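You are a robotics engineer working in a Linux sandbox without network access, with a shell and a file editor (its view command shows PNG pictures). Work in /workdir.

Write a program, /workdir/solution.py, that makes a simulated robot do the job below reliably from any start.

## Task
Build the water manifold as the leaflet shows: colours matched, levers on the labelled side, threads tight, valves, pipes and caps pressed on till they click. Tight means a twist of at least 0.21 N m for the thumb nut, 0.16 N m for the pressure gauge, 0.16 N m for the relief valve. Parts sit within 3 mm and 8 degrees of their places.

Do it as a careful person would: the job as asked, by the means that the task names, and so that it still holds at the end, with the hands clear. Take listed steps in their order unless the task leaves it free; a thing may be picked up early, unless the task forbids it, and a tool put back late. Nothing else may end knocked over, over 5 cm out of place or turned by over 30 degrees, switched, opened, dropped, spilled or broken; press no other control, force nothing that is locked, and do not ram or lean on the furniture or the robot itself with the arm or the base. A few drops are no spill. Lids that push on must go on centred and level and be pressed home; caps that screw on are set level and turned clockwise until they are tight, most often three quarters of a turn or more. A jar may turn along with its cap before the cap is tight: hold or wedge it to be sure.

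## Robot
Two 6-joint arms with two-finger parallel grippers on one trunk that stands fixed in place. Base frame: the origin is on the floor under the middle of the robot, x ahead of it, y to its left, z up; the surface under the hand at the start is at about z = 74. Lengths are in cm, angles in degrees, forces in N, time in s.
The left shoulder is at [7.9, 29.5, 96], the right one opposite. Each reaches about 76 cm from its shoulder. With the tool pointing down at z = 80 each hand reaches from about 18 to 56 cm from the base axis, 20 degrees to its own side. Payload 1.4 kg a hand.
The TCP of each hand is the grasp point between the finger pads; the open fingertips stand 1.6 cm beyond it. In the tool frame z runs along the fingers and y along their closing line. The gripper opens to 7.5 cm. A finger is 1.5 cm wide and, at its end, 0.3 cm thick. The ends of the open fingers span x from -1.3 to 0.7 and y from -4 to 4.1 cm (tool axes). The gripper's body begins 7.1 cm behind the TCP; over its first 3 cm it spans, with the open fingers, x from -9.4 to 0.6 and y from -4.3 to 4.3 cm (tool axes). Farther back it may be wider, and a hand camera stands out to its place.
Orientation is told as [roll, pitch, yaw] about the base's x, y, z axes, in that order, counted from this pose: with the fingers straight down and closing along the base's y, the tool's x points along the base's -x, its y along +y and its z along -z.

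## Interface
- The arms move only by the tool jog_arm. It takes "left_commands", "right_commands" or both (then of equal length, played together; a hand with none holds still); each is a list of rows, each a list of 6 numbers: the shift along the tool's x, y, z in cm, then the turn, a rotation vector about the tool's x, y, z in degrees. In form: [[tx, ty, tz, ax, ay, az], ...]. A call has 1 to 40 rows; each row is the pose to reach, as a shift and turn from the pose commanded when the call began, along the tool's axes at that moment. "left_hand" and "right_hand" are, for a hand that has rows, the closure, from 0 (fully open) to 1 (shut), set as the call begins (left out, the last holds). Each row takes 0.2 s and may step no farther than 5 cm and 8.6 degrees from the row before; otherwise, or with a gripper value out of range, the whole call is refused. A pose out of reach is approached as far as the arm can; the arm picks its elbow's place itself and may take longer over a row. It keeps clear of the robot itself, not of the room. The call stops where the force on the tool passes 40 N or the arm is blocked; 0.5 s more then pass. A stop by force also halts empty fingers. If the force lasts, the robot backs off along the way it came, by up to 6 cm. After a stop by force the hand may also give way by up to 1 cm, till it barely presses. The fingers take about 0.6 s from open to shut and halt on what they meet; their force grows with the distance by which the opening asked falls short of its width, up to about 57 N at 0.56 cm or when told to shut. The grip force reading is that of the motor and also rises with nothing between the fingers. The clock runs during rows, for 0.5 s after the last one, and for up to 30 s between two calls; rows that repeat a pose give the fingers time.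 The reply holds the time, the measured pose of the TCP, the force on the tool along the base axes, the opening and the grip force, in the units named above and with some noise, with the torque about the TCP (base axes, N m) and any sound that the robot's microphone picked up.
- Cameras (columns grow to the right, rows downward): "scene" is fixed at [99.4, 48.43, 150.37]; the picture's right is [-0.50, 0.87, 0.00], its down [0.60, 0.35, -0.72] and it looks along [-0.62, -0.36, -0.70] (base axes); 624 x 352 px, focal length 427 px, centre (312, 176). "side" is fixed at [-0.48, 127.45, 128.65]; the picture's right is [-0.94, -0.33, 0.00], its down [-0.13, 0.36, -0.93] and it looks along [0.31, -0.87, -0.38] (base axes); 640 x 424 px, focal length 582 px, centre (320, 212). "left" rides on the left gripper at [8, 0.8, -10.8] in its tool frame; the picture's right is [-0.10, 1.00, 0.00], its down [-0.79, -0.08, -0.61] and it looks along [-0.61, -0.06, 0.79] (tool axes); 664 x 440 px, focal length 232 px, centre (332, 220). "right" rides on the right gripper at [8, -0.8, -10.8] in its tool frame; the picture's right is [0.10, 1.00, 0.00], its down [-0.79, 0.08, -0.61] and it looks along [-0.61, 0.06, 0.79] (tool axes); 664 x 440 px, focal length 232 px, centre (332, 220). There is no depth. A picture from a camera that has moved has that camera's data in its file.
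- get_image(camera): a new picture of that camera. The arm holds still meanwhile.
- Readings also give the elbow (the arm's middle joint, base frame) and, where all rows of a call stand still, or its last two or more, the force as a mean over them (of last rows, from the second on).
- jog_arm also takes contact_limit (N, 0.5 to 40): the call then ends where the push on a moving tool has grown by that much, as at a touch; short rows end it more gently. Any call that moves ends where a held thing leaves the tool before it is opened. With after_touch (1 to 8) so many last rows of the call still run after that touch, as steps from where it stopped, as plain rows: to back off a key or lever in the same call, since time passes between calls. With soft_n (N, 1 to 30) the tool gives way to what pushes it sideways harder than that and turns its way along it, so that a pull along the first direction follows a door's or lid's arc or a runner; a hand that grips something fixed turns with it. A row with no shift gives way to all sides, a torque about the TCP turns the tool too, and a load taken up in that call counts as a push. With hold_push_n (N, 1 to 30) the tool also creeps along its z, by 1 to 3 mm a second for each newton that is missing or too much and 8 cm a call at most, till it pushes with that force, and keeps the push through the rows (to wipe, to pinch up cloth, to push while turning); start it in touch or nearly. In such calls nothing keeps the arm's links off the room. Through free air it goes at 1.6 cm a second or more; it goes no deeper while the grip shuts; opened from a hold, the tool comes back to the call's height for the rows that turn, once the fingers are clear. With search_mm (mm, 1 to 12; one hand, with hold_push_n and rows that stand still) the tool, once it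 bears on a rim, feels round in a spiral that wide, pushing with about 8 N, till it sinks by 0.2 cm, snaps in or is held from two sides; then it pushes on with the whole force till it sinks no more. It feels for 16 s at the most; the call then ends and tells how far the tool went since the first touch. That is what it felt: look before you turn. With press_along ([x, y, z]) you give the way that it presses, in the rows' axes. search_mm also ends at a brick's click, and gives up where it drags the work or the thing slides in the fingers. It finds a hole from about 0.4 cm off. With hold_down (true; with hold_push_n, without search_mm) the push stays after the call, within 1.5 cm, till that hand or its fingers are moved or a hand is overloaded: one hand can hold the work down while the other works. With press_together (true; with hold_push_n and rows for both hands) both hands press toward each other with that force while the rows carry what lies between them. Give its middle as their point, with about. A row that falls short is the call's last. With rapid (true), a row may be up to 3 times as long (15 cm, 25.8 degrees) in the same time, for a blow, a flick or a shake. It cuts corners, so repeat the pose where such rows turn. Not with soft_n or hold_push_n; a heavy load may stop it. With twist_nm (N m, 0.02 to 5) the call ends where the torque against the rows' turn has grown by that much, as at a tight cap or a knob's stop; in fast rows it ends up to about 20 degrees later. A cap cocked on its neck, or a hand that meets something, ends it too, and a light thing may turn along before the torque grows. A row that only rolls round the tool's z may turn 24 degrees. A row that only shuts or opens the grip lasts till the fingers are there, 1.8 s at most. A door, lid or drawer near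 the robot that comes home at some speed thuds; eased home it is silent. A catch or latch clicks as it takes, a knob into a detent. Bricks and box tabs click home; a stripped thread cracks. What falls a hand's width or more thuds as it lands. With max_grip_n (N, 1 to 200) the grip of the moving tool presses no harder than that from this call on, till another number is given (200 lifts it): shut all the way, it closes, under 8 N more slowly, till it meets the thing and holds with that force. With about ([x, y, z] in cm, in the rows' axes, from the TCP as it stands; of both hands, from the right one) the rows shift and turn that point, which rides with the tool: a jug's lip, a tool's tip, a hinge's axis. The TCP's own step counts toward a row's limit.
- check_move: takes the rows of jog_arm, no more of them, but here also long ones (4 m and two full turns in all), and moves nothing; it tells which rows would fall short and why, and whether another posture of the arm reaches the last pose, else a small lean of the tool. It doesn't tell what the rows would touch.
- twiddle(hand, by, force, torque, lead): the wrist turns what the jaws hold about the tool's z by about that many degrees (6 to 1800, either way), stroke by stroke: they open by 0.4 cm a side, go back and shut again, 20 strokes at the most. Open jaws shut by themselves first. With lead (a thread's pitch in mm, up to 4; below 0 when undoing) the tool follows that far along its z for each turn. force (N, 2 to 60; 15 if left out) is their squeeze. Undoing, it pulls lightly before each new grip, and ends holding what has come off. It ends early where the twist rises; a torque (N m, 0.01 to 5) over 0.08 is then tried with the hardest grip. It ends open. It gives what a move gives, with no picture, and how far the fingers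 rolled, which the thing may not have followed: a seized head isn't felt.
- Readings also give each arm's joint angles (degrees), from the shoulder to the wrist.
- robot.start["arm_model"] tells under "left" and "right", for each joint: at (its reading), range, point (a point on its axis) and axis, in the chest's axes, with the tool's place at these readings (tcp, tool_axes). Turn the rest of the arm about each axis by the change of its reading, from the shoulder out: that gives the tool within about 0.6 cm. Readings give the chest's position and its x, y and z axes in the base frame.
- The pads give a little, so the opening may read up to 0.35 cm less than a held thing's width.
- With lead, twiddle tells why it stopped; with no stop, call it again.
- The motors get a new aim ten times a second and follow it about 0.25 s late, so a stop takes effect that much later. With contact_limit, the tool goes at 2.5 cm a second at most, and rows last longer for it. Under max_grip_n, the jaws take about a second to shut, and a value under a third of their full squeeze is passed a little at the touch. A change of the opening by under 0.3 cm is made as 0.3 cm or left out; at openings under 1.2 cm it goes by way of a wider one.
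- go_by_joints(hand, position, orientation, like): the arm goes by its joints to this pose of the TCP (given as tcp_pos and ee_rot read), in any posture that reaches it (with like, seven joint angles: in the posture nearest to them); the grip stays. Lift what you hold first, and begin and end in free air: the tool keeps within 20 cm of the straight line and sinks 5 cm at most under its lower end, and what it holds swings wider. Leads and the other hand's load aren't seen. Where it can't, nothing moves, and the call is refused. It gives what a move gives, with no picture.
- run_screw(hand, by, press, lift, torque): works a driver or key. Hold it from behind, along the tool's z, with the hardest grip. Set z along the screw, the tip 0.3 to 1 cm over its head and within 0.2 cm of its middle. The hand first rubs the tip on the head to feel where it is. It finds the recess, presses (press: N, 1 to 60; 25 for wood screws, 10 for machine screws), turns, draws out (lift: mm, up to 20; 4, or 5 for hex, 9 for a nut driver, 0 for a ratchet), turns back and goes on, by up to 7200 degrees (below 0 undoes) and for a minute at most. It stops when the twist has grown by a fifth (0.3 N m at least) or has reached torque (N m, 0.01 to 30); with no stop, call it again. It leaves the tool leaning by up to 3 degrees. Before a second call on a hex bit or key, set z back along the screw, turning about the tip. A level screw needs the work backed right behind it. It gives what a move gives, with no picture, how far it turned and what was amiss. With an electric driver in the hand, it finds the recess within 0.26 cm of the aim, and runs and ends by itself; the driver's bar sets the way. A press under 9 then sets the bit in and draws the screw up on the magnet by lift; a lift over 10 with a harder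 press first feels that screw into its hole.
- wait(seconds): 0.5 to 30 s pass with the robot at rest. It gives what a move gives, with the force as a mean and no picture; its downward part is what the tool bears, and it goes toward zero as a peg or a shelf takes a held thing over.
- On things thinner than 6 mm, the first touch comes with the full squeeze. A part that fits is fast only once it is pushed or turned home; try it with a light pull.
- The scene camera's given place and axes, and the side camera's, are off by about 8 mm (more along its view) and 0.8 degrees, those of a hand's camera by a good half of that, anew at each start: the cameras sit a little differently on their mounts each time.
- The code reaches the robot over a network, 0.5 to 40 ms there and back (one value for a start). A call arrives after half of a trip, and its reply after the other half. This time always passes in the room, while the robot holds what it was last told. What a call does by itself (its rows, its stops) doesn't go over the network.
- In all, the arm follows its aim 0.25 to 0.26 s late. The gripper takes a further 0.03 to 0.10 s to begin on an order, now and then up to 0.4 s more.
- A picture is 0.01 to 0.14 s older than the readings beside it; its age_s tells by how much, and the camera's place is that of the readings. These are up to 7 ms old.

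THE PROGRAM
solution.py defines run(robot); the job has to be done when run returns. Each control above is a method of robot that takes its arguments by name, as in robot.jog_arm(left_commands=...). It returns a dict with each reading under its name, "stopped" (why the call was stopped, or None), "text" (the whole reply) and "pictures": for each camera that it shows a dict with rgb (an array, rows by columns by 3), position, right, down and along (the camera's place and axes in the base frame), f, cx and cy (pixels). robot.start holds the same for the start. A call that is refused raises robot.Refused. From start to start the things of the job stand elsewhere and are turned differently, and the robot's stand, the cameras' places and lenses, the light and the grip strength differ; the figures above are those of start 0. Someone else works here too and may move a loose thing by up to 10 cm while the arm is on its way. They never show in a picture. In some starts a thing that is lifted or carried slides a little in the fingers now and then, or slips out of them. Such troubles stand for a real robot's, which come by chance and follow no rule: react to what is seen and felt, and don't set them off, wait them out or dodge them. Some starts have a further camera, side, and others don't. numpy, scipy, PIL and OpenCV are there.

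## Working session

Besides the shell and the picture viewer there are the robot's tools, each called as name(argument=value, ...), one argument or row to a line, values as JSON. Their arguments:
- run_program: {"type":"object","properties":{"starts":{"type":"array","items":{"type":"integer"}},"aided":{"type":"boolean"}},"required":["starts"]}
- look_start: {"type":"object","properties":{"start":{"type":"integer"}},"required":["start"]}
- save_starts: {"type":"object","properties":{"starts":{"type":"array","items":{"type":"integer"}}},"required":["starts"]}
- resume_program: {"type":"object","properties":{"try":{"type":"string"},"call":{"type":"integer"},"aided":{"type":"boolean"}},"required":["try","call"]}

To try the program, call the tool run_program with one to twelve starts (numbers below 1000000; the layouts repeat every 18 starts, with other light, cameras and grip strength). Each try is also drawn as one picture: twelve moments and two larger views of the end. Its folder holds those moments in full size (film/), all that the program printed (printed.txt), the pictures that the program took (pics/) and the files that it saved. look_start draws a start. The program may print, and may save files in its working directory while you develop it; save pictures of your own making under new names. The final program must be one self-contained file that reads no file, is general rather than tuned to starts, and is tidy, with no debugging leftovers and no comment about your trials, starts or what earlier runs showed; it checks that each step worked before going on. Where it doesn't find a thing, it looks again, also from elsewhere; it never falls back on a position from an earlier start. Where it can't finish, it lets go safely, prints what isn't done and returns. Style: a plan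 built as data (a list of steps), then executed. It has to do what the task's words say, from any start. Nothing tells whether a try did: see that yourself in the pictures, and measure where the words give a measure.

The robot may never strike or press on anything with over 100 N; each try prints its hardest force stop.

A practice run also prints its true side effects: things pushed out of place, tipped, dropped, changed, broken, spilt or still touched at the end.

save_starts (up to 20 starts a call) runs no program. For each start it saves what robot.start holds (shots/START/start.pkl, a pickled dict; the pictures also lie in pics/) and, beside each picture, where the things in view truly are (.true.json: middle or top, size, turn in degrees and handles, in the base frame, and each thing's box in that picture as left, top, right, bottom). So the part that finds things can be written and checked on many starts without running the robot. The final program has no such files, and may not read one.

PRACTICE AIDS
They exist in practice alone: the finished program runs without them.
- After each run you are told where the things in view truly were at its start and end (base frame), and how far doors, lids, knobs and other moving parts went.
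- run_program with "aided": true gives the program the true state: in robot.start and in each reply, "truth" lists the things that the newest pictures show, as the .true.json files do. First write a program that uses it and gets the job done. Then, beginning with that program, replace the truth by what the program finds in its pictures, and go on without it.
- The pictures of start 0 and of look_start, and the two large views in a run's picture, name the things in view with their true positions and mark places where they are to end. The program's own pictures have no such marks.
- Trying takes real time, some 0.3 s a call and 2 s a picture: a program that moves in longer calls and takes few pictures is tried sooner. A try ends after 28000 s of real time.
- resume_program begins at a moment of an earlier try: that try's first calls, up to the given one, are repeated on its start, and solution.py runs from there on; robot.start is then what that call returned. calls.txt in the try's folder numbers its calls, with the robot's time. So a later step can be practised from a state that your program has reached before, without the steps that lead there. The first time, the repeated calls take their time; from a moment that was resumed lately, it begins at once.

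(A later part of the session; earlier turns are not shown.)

```bash
cd /workdir && ls && wc -l src/*.py lab.py && cat drops.txt && cat tmp/tk.py && nproc
```

```text
__pycache__
ba.py
ba2.py
build.sh
colours.py
data.py
dev.py
drops.txt
ed.py
em.py
em2.py
geo.py
kin.py
lab.py
lagdata.py
lg
pics
py
rec.py
recal.py
resume.txt
runs
shots
show.py
sol.py
solution.py
src
start0
tmp
zs.py
   131 src/10_geometry.py
    69 src/20_solids.py
   177 src/25_parts.py
    33 src/27_colours.py
   228 src/30_vision.py
   238 src/35_detect.py
   144 src/40_arm.py
   109 src/45_scene.py
   241 src/50_motion.py
   238 src/60_world.py
   229 src/70_plan.py
   318 src/80_skills.py
   179 src/85_joints.py
   266 src/90_job.py
   143 lab.py
  2743 total
54 58 65
import sys; sys.path.insert(0,'tmp')
from gap import *
import dev,re
for run in sorted(glob.glob('runs/028_start*')):
    txt=open(run+'/dbg.txt').read().split('\n'); seen=0
    for i,l in enumerate(txt):
        m=re.match(r'\[(\d+)\] TROUBLE .* the (.*) (is not where it was|looks different)',l)
        if not m or 'gauge' in l: continue
        n=int(m[1]); c=[x for x in txt[:i] if ' carry ' in x][-1]; 
        if 'stop' in [x for x in txt[:i] if ' carry ' in x or 'checkpoint' in x][-2]: continue
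        side=re.search(r' ([lr]) w',c)[1]; job=at(run,n-1); arm=job.arms[side=='r']; arm.held=None
        P=np.array(re.search(r'\[([^\]]*)\]',c[6:])[1].split(),float); p=min(job.scene.parts,key=lambda p:size(p.centre-P))
        if size(p.centre-P)>1: continue
        lab._LOG[0]=open('/dev/null','w'); sh,T=replay_shot(run,[x[0] for x in dev.shots(run) if x[0]<=n][-1],arm); lab._LOG[0]=sys.stdout
        T=[t for t in T or [] if t['name']==p.kind.name]; d=min([size(np.array(t['centre'])-p.centre) for t in T] or [-1])
        print(run[-2:],n,m[3][:9],c.split('w')[-1][:10],'true off %.1f'%d,end=' '); r=track([sh],job.scene,p); print('   ->',r,r and second_thought(sh,job.scene,p))
2
```

```bash
cd /workdir && cat src/10_geometry.py src/20_solids.py src/25_parts.py src/27_colours.py
```

```text
"""Builds the water manifold with both arms.

Lengths are in cm, angles in radians unless a name says otherwise, poses are 4 x 4 matrices.
Each arm is calibrated against the mounting plate with its own hand camera; parts are found
and measured by fitting simple solid models to the pictures. The job itself is the list PLAN.
"""
import copy
import functools
import itertools
import math
from dataclasses import dataclass

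import cv2
import numpy as np
from scipy import ndimage
from scipy.optimize import linear_sum_assignment
from scipy.spatial import ConvexHull
from scipy.spatial.transform import Rotation

X, Y, Z = np.eye(3)
DEG = math.pi / 180
TABLE = 74.0
TOOL_DOWN = np.diag([-1.0, 1.0, -1.0])
CROSS = np.cross(np.eye(3)[:, None], np.eye(3)).swapaxes(1, 2)


class Trouble(Exception):
    """A step did not work out."""


# ---------------------------------------------------------------- geometry

def unit(v):
    return v / (np.linalg.norm(v, axis=-1, keepdims=True) + 1e-12)


def size(v):
    return float(np.linalg.norm(v))


def dot(a, b):
    return (a * b).sum(-1)


def turn(rotvec):
    """The rotation matrices of one rotation vector or of an array of them."""
    rotvec = np.asarray(rotvec, float)
    angle = np.linalg.norm(rotvec, axis=-1)[..., None, None]
    skew = np.tensordot(unit(rotvec), CROSS, 1)
    return np.eye(3) + np.sin(angle) * skew + (1 - np.cos(angle)) * skew @ skew


def about(axis, angles):
    return turn(np.asarray(angles, float)[..., None] * axis)


def rotvec_of(rotation):
    return Rotation.from_matrix(rotation).as_rotvec()


def wrap(angle):
    return (angle + math.pi) % (2 * math.pi) - math.pi


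def angle_about(axis, a, b):
    return np.arctan2(dot(axis, np.cross(a, b)), dot(a, b) - dot(a, axis) * dot(b, axis))


def angle_between(a, b):
    return np.arctan2(np.linalg.norm(np.cross(a, b), axis=-1), dot(a, b))


def pose(position=(0, 0, 0), rotation=np.eye(3)):
    result = np.zeros(np.broadcast_shapes(np.shape(position)[:-1], rotation.shape[:-2]) + (4, 4))
    result[..., :3, :3], result[..., :3, 3], result[..., 3, 3] = rotation, position, 1
    return result


def turned(rotation, vector):
    return (rotation[..., :3, :3] @ np.asarray(vector, float)[..., None])[..., 0]


def inverse(frame):
    back = frame[..., :3, :3].swapaxes(-1, -2)
    return pose(-turned(back, frame[..., :3, 3]), back)


def apply(frame, points):
    """Many points through one frame, or one point through many frames."""
    if frame.ndim == 2:
        return np.asarray(points, float) @ frame[:3, :3].T + frame[:3, 3]
    return turned(frame, points) + frame[..., :3, 3]


def swing(rotation, pivot):
    """The rigid motion that turns about a point."""
    return pose(pivot - turned(rotation, pivot), rotation)


def shifted(frame, shift):
    return pose(shift) @ frame


def nudged(frame, twist):
    """The frame turned about its own origin by twist[:3] and shifted by twist[3:], in outer axes."""
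    return pose(frame[:3, 3] + twist[..., 3:], turn(twist[..., :3]) @ frame[:3, :3])


def twist_between(start, end):
    return np.r_[rotvec_of(end[:3, :3] @ start[:3, :3].T), end[:3, 3] - start[:3, 3]]


def heading(frame):
    return math.atan2(frame[1, 0], frame[0, 0])


def leaning(tool):
    """How far the fingers point away from straight down."""
    return np.arccos(-tool[..., 2, 2].clip(-1, 1))


def tool_pose(position, yaw=0.0, pitch=0.0, roll=0.0):
    """A pose of the tool; with all angles zero the fingers point down and close along y."""
    return pose(position, about(Z, yaw) @ about(Y, pitch) @ about(X, roll) @ TOOL_DOWN)


def combinations(*ranges):
    """Every combination of the ranges' values, as one flat array for each range."""
    return [values.ravel() for values in np.meshgrid(*ranges, indexing="ij")]


# ---------------------------------------------------------------- solid models

COLOURS = 13
WOOD, BRASS, BLACK, RED, GREEN, BLUE, WHITE, GREY, BRIGHT, COPPER, YELLOW, SHINY, POLISHED = range(COLOURS)


class Solid:
    """A convex piece of a thing, in the thing's own axes."""

    def __init__(self, corners, colour):
        hull = ConvexHull(corners)
        self.corners, self.faces = hull.points[hull.vertices], hull.points[hull.simplices]
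        self.planes = np.unique(hull.equations.round(6), axis=0)
        self.centre = self.corners.mean(0)
        self.reach = np.linalg.norm(self.corners - self.centre, axis=1).max()
        self.colour = colour

    def entry(self, origin, rays):
        """How far along each ray it enters the solid; infinite where it misses."""
        slope = rays @ self.planes[:, :3].T
        with np.errstate(divide="ignore", invalid="ignore"):
            meets = -(self.planes[:, :3] @ origin + self.planes[:, 3]) / slope
        near = np.where(slope < 0, meets, -np.inf).max(1)
        far = np.where(slope > 0, meets, np.inf).min(1)
        return np.where((near < far) & (near > 0), near, np.inf)

    def distance(self, points):
        """A lower bound of the distance to the solid, below zero inside."""
        return (points @ self.planes[:, :3].T + self.planes[:, 3]).max(1)

    def skin(self, spacing):
        """Points that cover the surface, the corners first."""
        points = [self.corners]
        for face in self.faces:
            count = int(2 * np.ptp(face, axis=0).max() / spacing) + 1
            a, b = combinations(range(count + 1), range(count + 1))
            points.append(np.c_[a, b, count - a - b][a + b <= count] @ face / count)
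        points = np.vstack(points)
        return points[np.unique(np.floor(points / spacing), axis=0, return_index=True)[1]]


def lathe(colour, *rings, sides=24, phase=0.0, at=None):
    """A solid of revolution about z from (diameter, height) rings; few sides give a prism."""
    angles = phase + np.arange(sides) * 2 * math.pi / sides
    grow = 2 / (1 + math.cos(math.pi / sides)) if sides > 8 else 1.0
    corners = np.vstack([np.c_[np.cos(angles) * grow * d / 2, np.sin(angles) * grow * d / 2, np.full(sides, z)]
                         for d, z in rings])
    return Solid(corners if at is None else apply(at, corners), colour)


def box(colour, xs, ys, zs):
    return Solid([(x, y, z) for x in xs for y in ys for z in zs], colour)


def cast(bodies, origin, rays):
    """Distance and colour of what each ray meets first among (solids, pose) pairs."""
    depth, colour = np.full(len(rays), np.inf), np.full(len(rays), WOOD)
    for solids, frame in bodies:
        start, local = apply(inverse(frame), origin), rays @ frame[:3, :3]
        for solid in solids:
            towards = solid.centre - start
            near = np.flatnonzero(towards @ towards - (local @ towards) ** 2 < solid.reach ** 2)
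            if len(near):
                meets = solid.entry(start, local[near])
                first = meets < depth[near]
                depth[near[first]], colour[near[first]] = meets[first], solid.colour
    return depth, colour


# ---------------------------------------------------------------- the things of the job and the hand

@dataclass
class Grip:
    """A place at which the fingers may take a part: their tips pass it by the depth.

    Turns are directions of the closing line in degrees, and the offset moves the place along it.
    Leans are the least and the greatest angle, in degrees, by which the fingers may point away from the part's foot.
    An endwise grip closes along the part's axis; its turns are the directions from which the fingers come.
    What stands out beside the place by no more than the bulge may come between the fingers.
    """
    height: float
    width: float
    depth: float
    turns: tuple = (0,)
    offset: float = 0.0
    cost: float = 0.0
    leans: tuple = (0, 140)
    endwise: bool = False
    bulge: float = 0.06


@dataclass(eq=False)
class Kind:
    """A sort of part. Its z axis points up once it is fitted, and its origin is the middle of its foot."""
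    name: str
    solids: list
    grips: list = ()
    rests: list = ()
    keyed: bool = False

    def __post_init__(self):
        self.corners = np.vstack([solid.corners for solid in self.solids])
        self.height = self.corners[:, 2].max()
        self.middle, self.squat = Z * self.height / 2, self.height < 4.5
        self.reach = np.linalg.norm(self.corners - self.middle, axis=1).max()
        self.skin = np.vstack([solid.skin(max(0.6, self.reach / 20)) for solid in self.solids])
        self.rests = [self.resting(*angles) for angles in [(0, 0), *self.rests]]
        self.faces = {}

    def resting(self, tilt, spin=0):
        """The pose in which the part, tilted by so many degrees, touches the floor with its middle over the origin."""
        rotation = about(Y, tilt * DEG) @ about(Z, spin * DEG)
        return pose(-turned(rotation, self.middle) * [1, 1, 0] - Z * (self.corners @ rotation[2]).min(), rotation)

    def face(self, direction):
        """Points that stand for the part as seen along a direction, with their colours, and points just around it."""
        key = tuple(np.round(direction * 8).astype(int))
        if key not in self.faces:
            along = unit(np.array(key, float))
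            axes = np.linalg.svd(along[None])[2][1:]
            cell = min(math.sqrt(ConvexHull(self.skin @ axes.T).volume / 90), 0.6)
            ticks = cell * np.arange(-int(self.reach / cell) - 2, int(self.reach / cell) + 3)
            points = self.middle + np.c_[tuple(combinations(ticks, ticks))] @ axes
            eye = self.middle - 300 * along
            depth, colour = cast([(self.solids, np.eye(4))], eye, unit(points - eye))
            hit = np.isfinite(depth)
            apart, (rows, columns) = ndimage.distance_transform_edt(~hit.reshape(len(ticks), -1), return_indices=True)
            ring, nearest = (apart.ravel() > 1) & (apart.ravel() <= 2), (rows * len(ticks) + columns).ravel()
            points = eye + unit(points - eye) * depth[nearest, None]
            inner, ring = hit & (colour != SHINY), np.flatnonzero(ring & (colour[nearest] != SHINY))[::2]
            points[inner] -= 0.08 * unit((points[inner] - self.middle) @ axes.T @ axes)
            colours = np.r_[np.where(colour == BRASS, POLISHED, colour)[inner], colour[nearest[ring]]]
            self.faces[key] = np.vstack([points[inner], points[ring]]), colours, inner.sum(), inner.sum() * cell ** 2
        return self.faces[key]


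PLATE_LENGTH, PLATE_WIDTH, PLATE_TOP, STUD_TOP, STUD_SPAN = 33.5, 8.86, 0.8, 5.5, 15.21
TAB, BAR_TOP, PORT_TOP, STUB_TOP, STUB_SPAN = 0.42, 2.8, 4.3, 4.0, 11.28
PORTS = np.array([1.5, 0.5, -0.5, -1.5]) * 4.505
LABELLED = {"blue": BLUE, "red": RED, "white": WHITE, "green": GREEN}

PLATE = [box(GREY, (-PLATE_WIDTH / 2, PLATE_WIDTH / 2), (-PLATE_LENGTH / 2, PLATE_LENGTH / 2),
             (PLATE_TOP - 0.1, PLATE_TOP))]
STUDS = [lathe(SHINY, (0.78, PLATE_TOP), (0.78, STUD_TOP), sides=12, at=pose(Y * y)) for y in (STUD_SPAN, -STUD_SPAN)]
INLET = pose((0, 11.3, 1.3), about(Y, -90 * DEG))

BAR = Kind("manifold bar", [
    box(SHINY, (-1.24, 1.24), (-12.85, 12.85), (0, BAR_TOP - 0.05)),
    box(BRIGHT, (-1.25, 1.25), (-12.86, 12.86), (BAR_TOP - 0.05, BAR_TOP)),
    box(SHINY, (-1.24, 1.24), (-16.59, 16.59), (0, TAB - 0.03)),
    *[box(BRIGHT, (-1.25, 1.25), (12.86 * k, 16.6 * k), (TAB - 0.03, TAB)) for k in (1, -1)],
    lathe(BRASS, (2.15, 1.25), (2.15, 2.1), sides=6, phase=30 * DEG, at=INLET),
    lathe(BRASS, (1.72, 2.1), (1.72, 3.68), (1.52, 3.78), at=INLET),
    *[lathe(BRASS, (1.08, BAR_TOP), (1.08, STUB_TOP - 0.08), (0.92, STUB_TOP), at=pose(Y * y))
      for y in (STUB_SPAN, -STUB_SPAN)],
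    *[lathe(COPPER, (1.47, BAR_TOP), (1.47, PORT_TOP - 0.08), (1.31, PORT_TOP), at=pose(Y * y)) for y in PORTS]],
    [Grip(3.7, 5.97, 0.65, (0, 180), leans=(0, 30))], keyed=True)
SPACER = Kind("spacer sleeve", [lathe(BLACK, (2.17, 0), (2.17, 2.2))], [Grip(1.3, 2.17, 0.7)], [(90, 0)])
NUT = Kind("thumb nut", [lathe(BRASS, (2.76, 0.58), (2.76, 1.6), sides=12), lathe(BRASS, (1.6, 0), (1.6, 0.58))],
           [Grip(1.2, 2.72, 0.45, leans=(0, 125)), Grip(0.68, 2.72, 0.35, leans=(130, 180))],
           [(180, 0), (90, 0), (46, 0)])
GAUGE = Kind("pressure gauge", [
    lathe(BLACK, (4.25, 2.4), (4.55, 2.55), (4.55, 4.1), (4.35, 4.4), sides=32),
    lathe(BRIGHT, (4.07, 4.3), (4.07, 4.42), sides=32),
    lathe(BRASS, (2.08, 0), (2.08, 2.4), sides=6)],
    [Grip(3.4, 4.55, 0.9, leans=(0, 115)), Grip(2.95, 4.55, 0.6, leans=(120, 180))], [(180, 0), (90, 0), (63, 0)])
RELIEF = Kind("relief valve", [
    lathe(BRASS, (2.08, 0), (2.08, 1.5), sides=6),
    lathe(BRASS, (2.19, 1.5), (2.19, 3.8)),
    lathe(YELLOW, (2.75, 3.8), (2.75, 5.28), (2.16, 5.58))],
    [Grip(4.5, 2.75, 0.8), Grip(2.79, 5.58, 0.55, cost=2.0, endwise=True)], [(83.6, 0)])
CAP = Kind("test cap", [lathe(BLACK, (2.66, 0), (2.66, 1.84), (2.0, 2.2))],
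           [Grip(1.1, 2.66, 0.65, leans=(0, 180))], [(90, 0), (180, 0)])
VALVES = {name: Kind(f"{name} lever valve", [
    lathe(BRASS, (2.34, 0), (2.34, 5.0)),
    box(colour, (-2.25, -1.65), (-0.57, 0.57), (1.39, 4.5))],
    [Grip(3.8, 2.34, 0.9, (0, 180)), Grip(3.6, 3.42, 0.8, (90, 270), -0.54, 0.3),
     Grip(3.6, 3.49, 0.7, (74, 106, 254, 286), -0.57, 0.6),
     Grip(2.5, 5.0, 0.55, range(4, 360, 10), cost=1.5, endwise=True)], [(90, 106), (90, -106)], keyed=True)
    for name, colour in LABELLED.items()}
PIPES = {name: Kind(f"{name} pipe", [
    lathe(colour, (1.55, 0), (1.55, 5.0)),
    lathe(BRASS, (2.26, 5.0), (2.26, 5.55), sides=6),
    lathe(BRASS, (1.8, 5.55), (1.8, 6.8), (1.6, 6.9))],
    [Grip(6.25, 1.8, 0.5, leans=(0, 110), bulge=0.25), Grip(3.2, 1.55, 0.45, cost=0.6),
     Grip(3.45, 6.9, 0.45, cost=2.5, endwise=True)], [(88, 30)])
    for name, colour in LABELLED.items()}
LEVERS = {kind: Kind("lever", [Solid(kind.solids[0].corners, SHINY), kind.solids[1]]) for kind in VALVES.values()}
STOCK = {BAR: 1, SPACER: 2, NUT: 2, GAUGE: 1, RELIEF: 1, CAP: 4,
         **{kind: 1 for kind in [*VALVES.values(), *PIPES.values()]}}

TRAY_LENGTH, TRAY_WIDTH, TRAY_FLOOR, TRAY_RIM = 28.0, 25.0, 0.4, 1.25
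TRAY = [box(WOOD, (-14, 14), (-12.5, 12.5), (0, TRAY_FLOOR)),
        *[box(WOOD, (13.6 * k, 14 * k), (-12.5, 12.5), (0, TRAY_RIM)) for k in (1, -1)],
        *[box(WOOD, (-14, 14), (12.1 * k, 12.5 * k), (0, TRAY_RIM)) for k in (1, -1)]]
PEG_ROWS = {1: [(8.0, 2.83, 1.4, 1.7), (8.0, 8.5, 1.4, 1.7), (-0.9, 6.0, 0.85, 1.6), (-8.5, 6.0, 0.85, 1.6)],
            -1: [(8.5, 2.8, 1.15, 2.2), (8.5, 8.4, 1.15, 2.2), (-8.0, 5.1, 1.25, 1.3)]}
PEGS = {side: [lathe(WOOD, (width, 0), (width, height), sides=10, at=pose((x, y * k, 0)))
               for x, y, width, height in rows for k in (1, -1)] for side, rows in PEG_ROWS.items()}
BEAM_FRONT = 16.3
TRUNK = [box(BLACK, (-8, BEAM_FRONT), (-42.5, 42.5), (78, 85.9)), box(BLACK, (-8, 1), (-4, 4), (85, 150)),
         *[lathe(BLACK, (11, 85), (11, 102), sides=10, at=pose((6, y, 0))) for y in (30, -30)]]
# The room round its own body that the robot keeps the hands out of, as the motors tell their poses.
KEPT_OUT = [box(BLACK, (-8, BEAM_FRONT + 0.6), (-43.5, 43.5), (78, 86.5)),
            *[lathe(BLACK, (13, 85), (13, 104), sides=16, at=pose((6, y, 0))) for y in (30, -30)]]
LEAFLET_WIDTH, LEAFLET_HEIGHT, LEAFLET_SLOPE = 42.6, 27.0, 0.5
UNSEEN = [box(WOOD, (0, 90), (-80, 80), (TABLE, TABLE + 7))]

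OPEN, FINGERTIP, PAD_MIDDLE = 7.5, 1.62, -0.25


def finger(front, backs):
    """A finger's pieces from its tip on, given where its front edge is and where its back edge is at each cut."""
    cuts = list(zip((FINGERTIP, -1.12, -3.8, -5.2, -6.4), backs, (0.25, 0.75, 1.85, 2.5, 3.0), (0.25, 0.4, 0.8, 1.2, 1.5)))
    return [Solid([corner for z, back, front_y, back_y in pair
                   for corner in [(front, 0, z), (front, front_y, z), (back, 0, z), (back, back_y, z)]], BLACK)
            for pair in zip(cuts, cuts[1:])]


FINGER = finger(0.55, (-0.56, -2.98, -6.0, -9.4, -9.4))
FINGER_ROOM = finger(0.65, (-0.72, -4.0, -7.3, -9.4, -9.4))
PALM = [box(BLACK, (-9.4, 0.7), (-4.8, 4.8), (-9.0, -6.4))]
MIRROR = np.diag([1.0, -1.0, 1.0, 1.0])


def hand_bodies(width):
    """The fingers and the gripper's body in the tool's axes."""
    return [(FINGER, pose(Y * width / 2)), (FINGER, MIRROR @ pose(Y * width / 2)), (PALM, np.eye(4))]


def balls(points, radius):
    return np.c_[points, np.full(len(points), radius)]


FINGER_BALLS = np.vstack([balls(solid.skin(spacing), radius) for solid, spacing, radius
                          in zip(FINGER_ROOM, (0.45, 0.8, 1.2, 1.2), (0.0, 0.15, 0.3, 0.3))])
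BODY_BALLS = np.vstack([balls(PALM[0].skin(1.6), 0.5), balls([(-4.4, 0, z) for z in (-11, -14, -17)], 3.8),
                        balls([(x, 0, -11.7) for x in (0, 2, 4, 6)], 1.5), balls([(8.7, 0, -11.6)], 3.0)])


def hand_balls(width):
    """Balls that cover the hand, as rows of place and radius in the tool's axes."""
    finger = FINGER_BALLS + [0, width / 2, 0, 0]
    return np.vstack([finger, finger * [1, -1, 1, 1], BODY_BALLS])


# Each colour is a mixture of Gaussians over log red, log green/red and log blue/red, all relative to the table's
# wood. A row holds the colour, a weight, the mean and the lower triangle of the covariance's square root.
SHADES = [
    (WOOD, 0.01, -0.47, -0.04, -0.09, 0.213, 0.005, 0.030, 0.000, 0.037, 0.054),
    (WOOD, 0.06, -0.41, -0.04, -0.09, 0.202, 0.008, 0.029, 0.009, 0.037, 0.054),
    (WOOD, 0.93, 0.07, 0.00, 0.01, 0.163, 0.009, 0.025, 0.021, 0.020, 0.045),
    (BRASS, 0.01, -1.04, -0.27, -0.56, 0.268, 0.005, 0.064, -0.148, 0.072, 0.146),
    (BRASS, 0.34, -0.27, -0.22, -0.84, 0.145, 0.006, 0.041, -0.002, 0.073, 0.094),
    (BRASS, 0.03, -0.52, -0.15, -0.51, 0.266, 0.067, 0.071, 0.157, 0.133, 0.111),
    (BRASS, 0.54, 0.02, -0.06, -0.46, 0.226, 0.033, 0.036, 0.076, 0.062, 0.073),
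    (BRASS, 0.09, 0.38, 0.14, 0.12, 0.121, 0.014, 0.064, 0.018, 0.168, 0.120),
    (BLACK, 0.02, -1.75, 0.16, 0.44, 0.217, -0.010, 0.044, -0.027, 0.048, 0.055),
    (BLACK, 0.40, -1.10, 0.06, 0.21, 0.202, 0.002, 0.039, 0.000, 0.054, 0.058),
    (BLACK, 0.59, -0.73, 0.14, 0.40, 0.229, 0.014, 0.029, 0.033, 0.026, 0.046),
    (RED, 0.19, -0.03, -0.31, -0.28, 0.252, 0.192, 0.204, 0.215, 0.209, 0.072),
    (RED, 0.81, 0.17, -0.65, -0.51, 0.161, 0.023, 0.108, 0.043, 0.142, 0.054),
    (GREEN, 0.59, -0.95, 0.53, 0.25, 0.181, -0.020, 0.104, -0.026, 0.097, 0.058),
    (GREEN, 0.41, -0.39, 0.48, 0.39, 0.280, -0.173, 0.152, -0.110, 0.130, 0.062),
    (BLUE, 0.86, -0.96, 0.39, 1.04, 0.230, 0.008, 0.090, 0.008, 0.137, 0.051),
    (BLUE, 0.14, -0.75, 0.21, 0.72, 0.284, -0.013, 0.072, -0.031, 0.128, 0.061),
    (WHITE, 0.31, -0.16, 0.09, 0.24, 0.202, 0.010, 0.028, 0.024, 0.033, 0.048),
    (WHITE, 0.69, 0.00, 0.11, 0.29, 0.236, 0.027, 0.030, 0.062, 0.038, 0.048),
    (GREY, 1.00, -0.31, 0.22, 0.55, 0.153, 0.000, 0.023, 0.003, 0.011, 0.038),
    (BRIGHT, 0.15, -0.31, 0.13, 0.36, 0.231, -0.009, 0.036, -0.019, 0.043, 0.049),
    (BRIGHT, 0.85, 0.24, 0.17, 0.45, 0.214, 0.020, 0.032, 0.038, 0.035, 0.047),
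    (COPPER, 0.13, -0.29, -0.13, -0.08, 0.292, 0.067, 0.074, 0.120, 0.138, 0.063),
    (COPPER, 0.73, -0.07, -0.23, -0.34, 0.282, 0.048, 0.053, 0.082, 0.101, 0.062),
    (COPPER, 0.14, 0.37, 0.12, 0.28, 0.122, 0.020, 0.100, 0.028, 0.187, 0.070),
    (YELLOW, 0.16, 0.02, -0.09, -1.12, 0.185, 0.016, 0.029, -0.071, 0.025, 0.132),
    (YELLOW, 0.84, 0.31, -0.03, -0.78, 0.140, 0.018, 0.033, 0.099, 0.148, 0.199),
]
```

```bash
cd /workdir && cat src/30_vision.py src/35_detect.py
```

```text
# ---------------------------------------------------------------- pictures

class Palette:
    """Tells colours apart in one camera's pictures, with the wooden table as the reference."""

    LEVELS = 56
    STEPS = np.round(np.sqrt(np.arange(256) / 255) * (LEVELS - 1)).astype(np.int32)

    def __init__(self, wood):
        self.wood = unit(wood)
        values = 255 * np.linspace(0, 1, self.LEVELS) ** 2
        logs = np.log(np.c_[tuple(combinations(values, values, values))] + 6) - np.log(wood + 6)
        logs[:, 1:] -= logs[:, :1]
        density = np.zeros((COLOURS, len(logs)))
        for colour, weight, *numbers in SHADES:
            root = np.zeros((3, 3))
            root[np.tril_indices(3)] = numbers[3:]
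            apart = (logs - numbers[:3]) @ np.linalg.inv(root).T
            density[colour] += weight / root.diagonal().prod() * (1 + dot(apart, apart) / 12) ** -7.5
        density[WOOD] *= 4
        second, first = np.sort(density, axis=0)[-2:]
        rival = np.where(density == first, second, first)
        self.table = np.round(255 * density / (density + 0.3 * rival + 0.02)).astype(np.uint8)
        self.table[SHINY] = 128
        self.table[POLISHED] = np.maximum(self.table[BRASS], self.table[[BLACK, BRIGHT]].max(0) // 2)

    def index(self, rgb):
        steps = self.STEPS[cv2.GaussianBlur(rgb, (0, 0), 0.6)]
        return (steps[..., 0] * self.LEVELS + steps[..., 1]) * self.LEVELS + steps[..., 2]


class Shot:
    """A hand camera's picture with the pose from which it was taken."""

    NEAR = 2.0

    def __init__(self, picture, camera, palette, hand=(), told=None):
        self.rgb = np.ascontiguousarray(picture["rgb"], np.uint8)
        self.focal, self.centre = picture["f"], np.array([picture["cx"], picture["cy"]])
        self.extent = np.array(self.rgb.shape[1::-1])
        self.camera, self.palette, self.hand, self.told = camera, palette, list(hand), told
        self.shades = palette.index(self.rgb) if palette else None
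        self.open = cv2.erode(1 - self.cover(self.fingers()), np.ones((5, 5)), borderValue=0)

    def odds(self, colour):
        """For each pixel, from 0 to 1, how well it goes with a colour."""
        return self.palette.table[colour][self.shades] / np.float32(255)

    def odds_at(self, colours, pixels):
        columns, rows = self.cells(pixels)
        return self.palette.table[colours, self.shades[rows, columns]] / np.float32(255)

    def cells(self, pixels):
        return (np.clip(pixels[..., k], 0, self.extent[k] - 1).astype(np.int32) for k in (0, 1))

    def shows(self, points, mask=None):
        """Which points lie in the picture, clear of the hand."""
        columns, rows = self.cells(self.project(points))
        return (self.depth(points) > self.NEAR) & ((self.open if mask is None else mask)[rows, columns] > 0)

    def cover(self, bodies):
        """The picture's pixels that some (solids, pose) pairs would fill."""
        mask = np.zeros(self.rgb.shape[:2], np.uint8)
        for solids, frame in bodies:
            for solid in solids:
                corners = self.ahead(apply(frame, solid.corners))
                if len(corners):
                    hull = cv2.convexHull(np.round(4 * self.project(corners) - 2).astype(np.int32))
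                    cv2.fillConvexPoly(mask, hull, 1, shift=2)
        return mask

    def depth(self, points):
        return (points - self.origin) @ self.camera[:3, 2]

    def ahead(self, corners):
        """The corners of that piece of a convex solid which lies well before the camera."""
        depth = self.depth(corners) - self.NEAR
        front, back = combinations(np.flatnonzero(depth > 0), np.flatnonzero(depth <= 0))
        shares = depth[front] / (depth[front] - depth[back])
        return np.vstack([corners[depth > 0], corners[front] + shares[:, None] * (corners[back] - corners[front])])

    @property
    def origin(self):
        return self.camera[:3, 3]

    def fingers(self):
        return [(solids, self.camera @ frame) for solids, frame in self.hand]

    def project(self, points):
        local = (np.asarray(points) - self.origin) @ self.camera[:3, :3]
        return self.centre + self.focal * local[..., :2] / np.maximum(local[..., 2:], 0.5)

    def rays(self, pixels):
        flat = (np.asarray(pixels, float) - self.centre) / self.focal
        return unit(np.concatenate([flat, np.ones(flat.shape[:-1] + (1,))], -1) @ self.camera[:3, :3].T)

    def at_height(self, pixels, height):
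        rays = self.rays(pixels)
        return self.origin + rays * (height - self.origin[2]) / np.minimum(rays[..., 2:], -1e-3)

    def inside(self, pixels, border=2):
        return ((pixels > border) & (pixels < self.extent - border)).all(-1)

    @staticmethod
    def sample(image, pixels):
        """The image's values at a two-dimensional array of pixels."""
        grid = (pixels - 0.5).astype(np.float32)
        return cv2.remap(image.astype(np.float32, copy=False), grid, None, cv2.INTER_LINEAR, borderMode=cv2.BORDER_REPLICATE)


def wood_colour(shots):
    """The usual colour of the table before the robot."""
    points = np.c_[tuple(combinations(np.arange(24, 52, 0.5), np.arange(-45, 45, 0.5), [TABLE]))]
    rgb = np.vstack([shot.sample(shot.rgb, shot.project(points[shot.shows(points)])[None])[0] for shot in shots])
    return np.median(rgb[rgb[:, 0] >= min(1.3, np.median(rgb[:, 0] / (rgb[:, 2] + 1))) * rgb[:, 2]], 0)


def outline(shot, solids, frame, others, spacing):
    """Points on a thing's visible colour edges: place on the thing, pixel, normal, colours inside and outside."""
    points, normals = [np.zeros((0, 3))], [np.zeros((0, 2))]
    for solid in solids:
        corners = shot.ahead(apply(frame, solid.corners))
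        if not len(corners):
            continue
        hull = cv2.convexHull(shot.project(corners).astype(np.float32), returnPoints=False)[:, 0]
        ring = corners[np.r_[hull, hull[0]]]
        steps, depths = np.diff(shot.project(ring), axis=0), shot.depth(ring)
        run = np.r_[0, np.cumsum(np.linalg.norm(steps, axis=1))]
        along = np.arange(spacing / 2, run[-1], spacing)
        side = np.searchsorted(run, along) - 1
        share = (along - run[side]) / (run[side + 1] - run[side])
        share = share * depths[side] / (share * depths[side] + (1 - share) * depths[side + 1])
        points.append(ring[side] + share[:, None] * (ring[side + 1] - ring[side]))
        normals.append(unit(steps[side] @ [[0, -1], [1, 0]]))
    points, normals = np.vstack(points), np.vstack(normals)
    pixels = shot.project(points)
    keep = shot.inside(pixels, 4) & (shot.depth(points) > shot.NEAR + 0.5)
    points, pixels, normals = points[keep], pixels[keep], normals[keep]
    count = len(points)
    rays = shot.rays(np.vstack([pixels - 0.4 * normals, pixels + 0.8 * normals, pixels + 3 * normals,
                                pixels - 3 * normals]))
    own_depth, own = cast([(solids, frame)], shot.origin, rays[:2 * count])
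    other_depth, other = cast(others, shot.origin, rays)
    distance = np.linalg.norm(points - shot.origin, axis=1)
    outer = np.where(own_depth[count:] < other_depth[count:2 * count], own[count:], other[count:2 * count])
    keep = (own_depth[:count] < distance + 0.3) & (own_depth[count:] > distance - 0.3) & (outer != own[:count])
    keep &= own[:count] != SHINY
    keep &= (other_depth.reshape(4, -1) > distance).all(0) & (own_depth[:count] > distance - 1.5)
    return apply(inverse(frame), points[keep]), pixels[keep], normals[keep], own[:count][keep], outer[keep]


def find_edges(shot, pixels, normals, inner, outer, reach):
    """How far along each normal the picture turns from the inner colour to the outer; NaN where it does not."""
    offsets = np.arange(-reach - 3, reach + 3.01, 0.5)
    lines = pixels[:, None] + offsets[None, :, None] * normals[:, None]
    rows = np.arange(len(pixels))
    rgb = ndimage.gaussian_filter1d(shot.sample(shot.rgb, lines), 1.2, axis=1)
    chance = ndimage.uniform_filter1d(shot.odds_at(inner[:, None], lines), 4, axis=1)
    fits = np.roll(chance, 4, 1) * (1 - np.roll(chance, -3, 1))
    step = np.roll(rgb, -4, 1) - np.roll(rgb, 4, 1)
    step[inner == GREY] = shot.palette.wood * shot.palette.wood.sum() - 1  # blind to the plate's dark, warm sides
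    slope = np.maximum((np.gradient(rgb, axis=1) * unit(step)).sum(-1), 0)
    peaks = (slope >= np.roll(slope, 1, 1)) & (slope > np.roll(slope, -1, 1)) & (abs(offsets) <= reach)
    score = peaks * fits * np.minimum(slope / (0.03 * rgb.max(-1) + 2), 1.5) * shot.inside(lines, 3)
    best = (score * (1 - 0.4 * (offsets / reach) ** 2)).argmax(1).clip(1, len(offsets) - 2)
    before, peak, after = slope[rows, best - 1], slope[rows, best], slope[rows, best + 1]
    found = offsets[best] + 0.25 * (before - after) / np.minimum(before - 2 * peak + after, -1e-6)
    return np.where(score[rows, best] > 0.12, found, np.nan)


@dataclass
class Fit:
    frame: np.ndarray
    information: np.ndarray
    hits: int
    total: int

    @property
    def share(self):
        return self.hits / max(self.total, 1)


def refine(shots, solids, frame, spread, others=(), reaches=(6, 4, 2.5, 1.5), spacing=2.0):
    """Fits a thing's pose to its edges. The spread is the covariance of the twist from the given pose."""
    prior, stiffness = frame, np.linalg.inv(spread + 1e-10 * np.eye(6))
    information, hits, total = np.zeros((6, 6)), 0, 0
    for reach in reaches:
        marks, total = [], 0
        for shot in shots:
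            points, pixels, normals, inner, outer = outline(shot, solids, frame, [*others, *shot.fingers()], spacing)
            total += len(points)
            if len(points):
                offsets = find_edges(shot, pixels, normals, inner, outer, reach)
                good = np.isfinite(offsets)
                marks.append((shot, points[good], (pixels + offsets[:, None] * normals)[good], normals[good]))
        if sum(len(mark[1]) for mark in marks) < 8:
            return Fit(frame, np.zeros((6, 6)), 0, total)
        for scale in max(reach / 4, 0.4) * np.array([3, 1.5, 1, 1]):
            misses, slopes = map(np.concatenate, zip(*(edge_misses(frame, *mark) for mark in marks)))
            weights = 1 / (1 + (misses / scale) ** 2) ** 2 / scale ** 2 * min(spacing / 6, 1)
            information = slopes.T @ (slopes * weights[:, None])
            pull = slopes.T @ (weights * misses) + stiffness @ twist_between(frame, prior)
            frame = nudged(frame, np.linalg.solve(information + stiffness, pull))
        hits = int((abs(misses) < 0.8).sum())
    return Fit(frame, information, hits, total)


def edge_misses(frame, shot, points, pixels, normals):
    """How far the found edges lie from the model's, in pixels, and how a twist of the thing changes that."""
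    world = apply(frame, points)
    local = (world - shot.origin) @ shot.camera[:3, :3]
    flat = local[:, :2] / local[:, 2:]
    push = shot.focal / local[:, 2:] * np.c_[normals, -(normals * flat).sum(1)] @ shot.camera[:3, :3].T
    misses = ((pixels - shot.centre - shot.focal * flat) * normals).sum(1)
    return misses, np.c_[np.cross(world - frame[:3, 3], push), push]


def carried(covariance, start, end):
    """A twist's covariance about one point, told about another."""
    change = np.eye(6)
    change[3:, :3] = np.cross(np.eye(3), end - start).T
    return change @ covariance @ change.T


def spreads(tilt, spin, across, up):
    return np.diag([tilt * DEG, tilt * DEG, spin * DEG, across, across, up]) ** 2


# ---------------------------------------------------------------- finding parts

SPINS = pose(rotation=about(Z, -15 * DEG * np.arange(24)))


def lattice(step, count):
    """Level shifts on a square grid, the shortest first."""
    shifts = np.c_[tuple(combinations(*[step * np.arange(-count, count + 1)] * 2, [0]))]
    return shifts[np.argsort(dot(shifts, shifts))]


def likeness(shot, kind, frame, mask, shifts=np.zeros((1, 3))):
    """How much a picture looks like a part at a pose, for each of some shifts of it.

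    Gives the agreement (1 at best), the share of the part that is in view, and its area in square cm.
    """
    centre = apply(frame, kind.middle) + shifts.mean(0)
    points, colours, count, area = kind.face(unit(centre - shot.origin) @ frame[:3, :3])
    local = ((apply(frame, points) - shot.origin) @ shot.camera[:3, :3]).astype(np.float32)
    local = local + (shifts @ shot.camera[:3, :3]).astype(np.float32)[:, None]
    columns, rows = shot.cells(shot.centre + shot.focal * local[..., :2] / np.maximum(local[..., 2:], 0.5))
    shown = mask[rows, columns]
    odds = shot.palette.table[colours, shot.shades[rows, columns]] * shown / np.float32(255)
    seen, spill = shown[:, :count].sum(1) / max(count, 1), odds[:, count:].sum(1) / (shown[:, count:].sum(1) + 1)
    return 2 * odds[:, :count].sum(1) / max(count, 1) - seen * (1 + spill * (0.6 + spill)), seen, area


def best_shots(shots, point, count=3):
    """The few pictures that show a place best."""
    near = point + np.array([[0, 0, 0], [2, 0, 0], [-2, 0, 0], [0, 2, 0], [0, -2, 0], [0, 0, 2]])
    seen = [shot for shot in shots if shot.shows(near).sum() >= 4]
    return sorted(seen, key=lambda shot: size(point - shot.origin) ** 2 / max(shot.origin[2] - point[2], 1)
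                  + 5 * (~shot.shows(near)).sum())[:count]


def postures(kind, tumbled):
    """The ways in which a part may rest, each with its middle over the origin. Squat parts stand unless tumbled."""
    count = 90 if kind is BAR else 16
    for rest in kind.rests[:1] if kind.squat and not tumbled else kind.rests:
        level = abs(rest[2, 2]) > 0.99
        for yaw in np.arange(1 if level and not kind.keyed else count) * 2 * math.pi / count:
            yield pose(rotation=about(Z, yaw)) @ rest


def polish(shot, kind, frame, mask):
    """Slides and turns a part on its floor till the picture fits best."""
    level = abs(frame[2, 2]) > 0.99 and not kind.keyed
    for step in (0.25, 0.12):
        shifts = lattice(step, 2)
        turns = [0] if level else step / kind.reach * np.array([0, -1, 1, -2, 2])
        frames = [swing(about(Z, yaw), apply(frame, kind.middle)) @ frame for yaw in turns]
        scores = np.array([likeness(shot, kind, each, mask, shifts)[0] for each in frames])
        best, shift = np.unravel_index(scores.argmax(), scores.shape)
        frame = shifted(frames[best], shifts[shift])
    return frame


def turn_lever(shot, kind, frame, mask):
    """Turns a valve about its axis till its lever is where the picture shows it. Other parts stay as they are."""
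    if kind not in VALVES.values():
        return frame
    turns = np.arange(-60, 61, 5) * DEG
    frames = frame @ pose(rotation=about(Z, turns))
    return frames[np.argmax([likeness(shot, kind, each, mask)[0][0] for each in frames] - 0.15 * abs(turns))]


class Sighting:
    """A part as it may be seen in some pictures. Each picture's pose is a little off, so each has its own frame."""

    def __init__(self, kind, frame, shot, shots, masks):
        self.kind, self.frames = kind, {shot: polish(shot, kind, frame, masks[shot])}
        frame, shifts = self.frames[shot], lattice(0.25, 4)
        for other in best_shots(shots, apply(frame, kind.middle)):
            if other is not shot:
                scores = likeness(other, kind, frame, masks[other], shifts)[0] - 0.15 * dot(shifts, shifts)
                self.frames[other] = shifted(frame, shifts[scores.argmax()])
        self.part, self.edges = Part(kind, frame), None
        self.weigh(masks)

    def weigh(self, masks):
        agreement, seen, area = np.array([np.hstack(likeness(shot, self.kind, frame, masks[shot]))
                                          for shot, frame in self.frames.items()]).T
        self.share = agreement.sum() / max(seen.sum(), 0.8, 0.5 * len(seen))
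        self.worth = max(self.share, 0) * area.mean() * (1 if self.edges is None else 0.2 + 0.8 * self.edges)
        self.worth *= 1 if self.part.frame[2, 2] > 0.9 else 0.9
        if self.kind.squat:
            centres = np.array([apply(frame, self.kind.middle)[:2] for frame in self.frames.values()])
            distance = np.mean([size(shot.origin - self.part.centre) for shot in self.frames])
            self.worth /= 1 + centres.var(0).sum() / (0.025 * distance) ** 2

    def trace(self, masks, others):
        """Fits the part to its edges in each picture and notes how many of them are where they should be."""
        fits = {shot: refine([shot], self.kind.solids, frame, rest_spread(self.kind, frame, up=0.2), others, (3, 1.5))
                for shot, frame in self.frames.items()}
        self.edges = sum(fit.hits for fit in fits.values()) / (1 + sum(fit.total for fit in fits.values()))
        self.frames = {shot: fit.frame for shot, fit in fits.items()}
        self.part.frame = self.frames[best_shots(self.frames, self.part.centre)[0] if len(fits) > 1 else next(iter(fits))]
        self.weigh(masks)


def proposals(shots, kind, places, masks, tumbled):
    """Likely sightings of a part with its middle over some of these places."""
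    found, frames = [], list(postures(kind, tumbled))
    tiles = np.unique(np.floor(places[:, :2] / 6), axis=0, return_inverse=True)[1].ravel()
    for tile in np.unique(tiles):
        shifts = places[tiles == tile]
        for shot in best_shots(shots, shifts.mean(0) + Z, 2):
            scores = np.array([likeness(shot, kind, frame, masks[shot], shifts)[0] for frame in frames])
            for _ in range(4):
                best, shift = np.unravel_index(scores.argmax(), scores.shape)
                if scores[best, shift] < 0.1:
                    break
                found.append(Sighting(kind, shifted(frames[best], shifts[shift]), shot, shots, masks))
                alike = np.array([frame[:3, 2] @ frames[best][:3, 2] > 0.5 and (frame[:3, 0] @ frames[best][:3, 0] > 0.3
                                                                               or not kind.keyed) for frame in frames])
                scores[np.ix_(alike, np.linalg.norm(shifts - shifts[shift], axis=1) < 1.8)] = -1
    return found


def hints(shots, masks, colour, places):
    """Which places of a level grid have this colour somewhere above them."""
    best = 0
    for height in (1.0, 2.2, 3.6):
        points = places + Z * height
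        shown = np.array([shot.shows(points, masks[shot]) & (np.linalg.norm(points - shot.origin, axis=-1) < 45)
                          for shot in shots])
        odds = np.array([shot.odds_at(colour, shot.project(points)) for shot in shots])
        best = np.maximum(best, (odds * shown).sum(0) / np.maximum(shown.sum(0), 1))
    return best > 0.35


def overlap(first, second):
    """Whether two parts' solids run deep into each other."""
    if size(first.centre - second.centre) > first.kind.reach + second.kind.reach:
        return False
    for a, b in ((first, second), (second, first)):
        points = apply(inverse(b.frame) @ a.frame, np.vstack([a.kind.skin, a.kind.middle]))
        if min(solid.distance(points).min() for solid in b.kind.solids) < -0.55:
            return True
    return False


def find_parts(shots, scene, wanted, area, tumbled):
    """Looks for parts that are not yet known, in the area that some places span. Wanted counts them by kind."""
    cell, known = 0.45, scene.parts
    places = np.stack(np.meshgrid(*(np.arange(area[:, k].min() - 1, area[:, k].max() + 1, cell) for k in (0, 1)), [0],
                                  indexing="ij"), -1)[:, :, 0]
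    places[..., 2] = scene.floor(places)
    others = [part.body for part in known] + scene.leaflet + [scene.beam]
    masks = {shot: shot.open * (1 - shot.cover(others)) for shot in shots}
    colours = {kind: {solid.colour for solid in kind.solids} - {SHINY} for kind in wanted}
    apart = {colour: cell * ndimage.distance_transform_edt(~hints(shots, masks, colour, places))
             for colour in set().union(*colours.values())}
    candidates = []
    for kind in wanted:
        distances = np.sort([apart[colour] for colour in colours[kind]], axis=0)
        near = (distances[0] < 0.5) & (distances[:2].max(0) < kind.reach - 0.3)
        if kind is BAR:
            near = (apart[BRIGHT] < 0.4) & (apart[COPPER] < 5)
        candidates += proposals(shots, kind, places[near], masks, tumbled)
    found = []
    while candidates := [each for each in candidates if each.share > 0.25]:
        best = max(candidates, key=lambda each: each.worth)
        part = best.part
        if sum(each.kind is part.kind for each in found) >= wanted[part.kind] or any(
                overlap(part, other) for other in [*known, *found]):
            candidates.remove(best)
            continue
        if best.edges is None:
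            best.trace(masks, [each.body for each in [*known, *found]])
            continue
        candidates.remove(best)
        log('  found', part.kind.name, part.centre, part.frame[2, 2].round(2), round(best.share, 2), round(best.edges, 2))
        for shot in shots:
            masks[shot] = masks[shot] * (1 - shot.cover([(part.kind.solids, best.frames.get(shot, part.frame))]))
        for each in candidates:
            if size(each.part.centre - part.centre) < each.kind.reach + part.kind.reach + 4:
                each.weigh(masks)
        part.unsure = tumbled and part.kind.squat
        found.append(part)
    return found


def clear_view(shot, scene, part):
    """The pixels of a picture in which nothing can stand before a part."""
    nearer = [other.body for other in scene.parts
              if size(other.centre - shot.origin) < size(part.centre - shot.origin) - 1]
    return shot.open * (1 - shot.cover(nearer + [scene.beam] * int(shot.origin[0] < part.centre[0])))


def track(shots, scene, part, slack=1.2):
    """Corrects a resting part's pose by close pictures. Gives whether it is there, or None if it is out of view."""
    kind, others = part.kind, [scene.beam, *scene.bodies(part)]
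    mask, shifts = clear_view(shots[-1], scene, part), lattice(slack / 5, 5)
    agreement, seen, _ = likeness(shots[-1], kind, part.frame, mask, shifts)
    if seen[0] < 0.5:
        return None
    found = polish(shots[-1], kind, shifted(part.frame, shifts[(agreement - 0.1 * dot(shifts, shifts)).argmax()]), mask)
    for frame in (found, part.frame):
        fit = refine(shots, kind.solids, frame, rest_spread(kind, frame, up=0.3), others, (5, 3, 2, 1.5))
        agreement, seen, _ = likeness(shots[-1], kind, fit.frame, mask)
        log('  track', kind.name, (agreement[0] / max(seen[0], 0.5)).round(2), round(fit.share, 2), fit.hits, tw(part.frame, fit.frame)) if size(part.centre - shots[-1].origin) < 23 and slack != 1.0 else 0
        if fit.share > (0.35 if agreement[0] > 0.2 * seen[0] else 0.6):
            part.frame = fit.frame
            return True
    return False


def second_thought(shot, scene, part):
    """Gives a part another colour or turns it round if a close picture fits that better. Tells if it did."""
    kind, frame = part.kind, part.frame
    if kind.squat:
        return False
    family = next((list(kinds.values()) for kinds in (VALVES, PIPES) if kind in kinds.values()), [kind])
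    if abs(frame[2, 2]) < 0.5:
        frames = [frame, frame @ swing(about(X, math.pi), kind.middle) if kind.keyed
                  else swing(about(Z, math.pi), part.centre) @ frame]
    else:
        frames = frame @ SPINS if kind.keyed else [frame]
    mask = clear_view(shot, scene, part)
    rivals = [(other, each if kind.keyed else polish(shot, other, each, mask)) for other in family for each in frames]
    scores = np.array([likeness(shot, other, each, mask)[0][0] + likeness(shot, LEVERS.get(other, other), each, mask)[0][0]
                       for other, each in rivals]) / 2
    log('  rivals', scores.reshape(len(family), -1).max(1), scores.reshape(len(family), -1)[family.index(kind)][:4]) if len(scores) > 1 else 0
    if scores.max() < max(scores[family.index(kind) * len(frames)] + 0.1, 0.3):
        return False
    part.kind, part.frame = rivals[scores.argmax()]
    return True


def rest_spread(kind, frame, across=0.4, up=0.12):
    """How far a resting part may be from a rough pose."""
    upright = abs(frame[2, 2]) > 0.99
    spin = 2 if kind is BAR else 12
    spread = spreads(0.3, 0.01 if upright and not kind.keyed else spin, across, up)
    return carried(spread, apply(frame, kind.middle), frame[:3, 3])
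```

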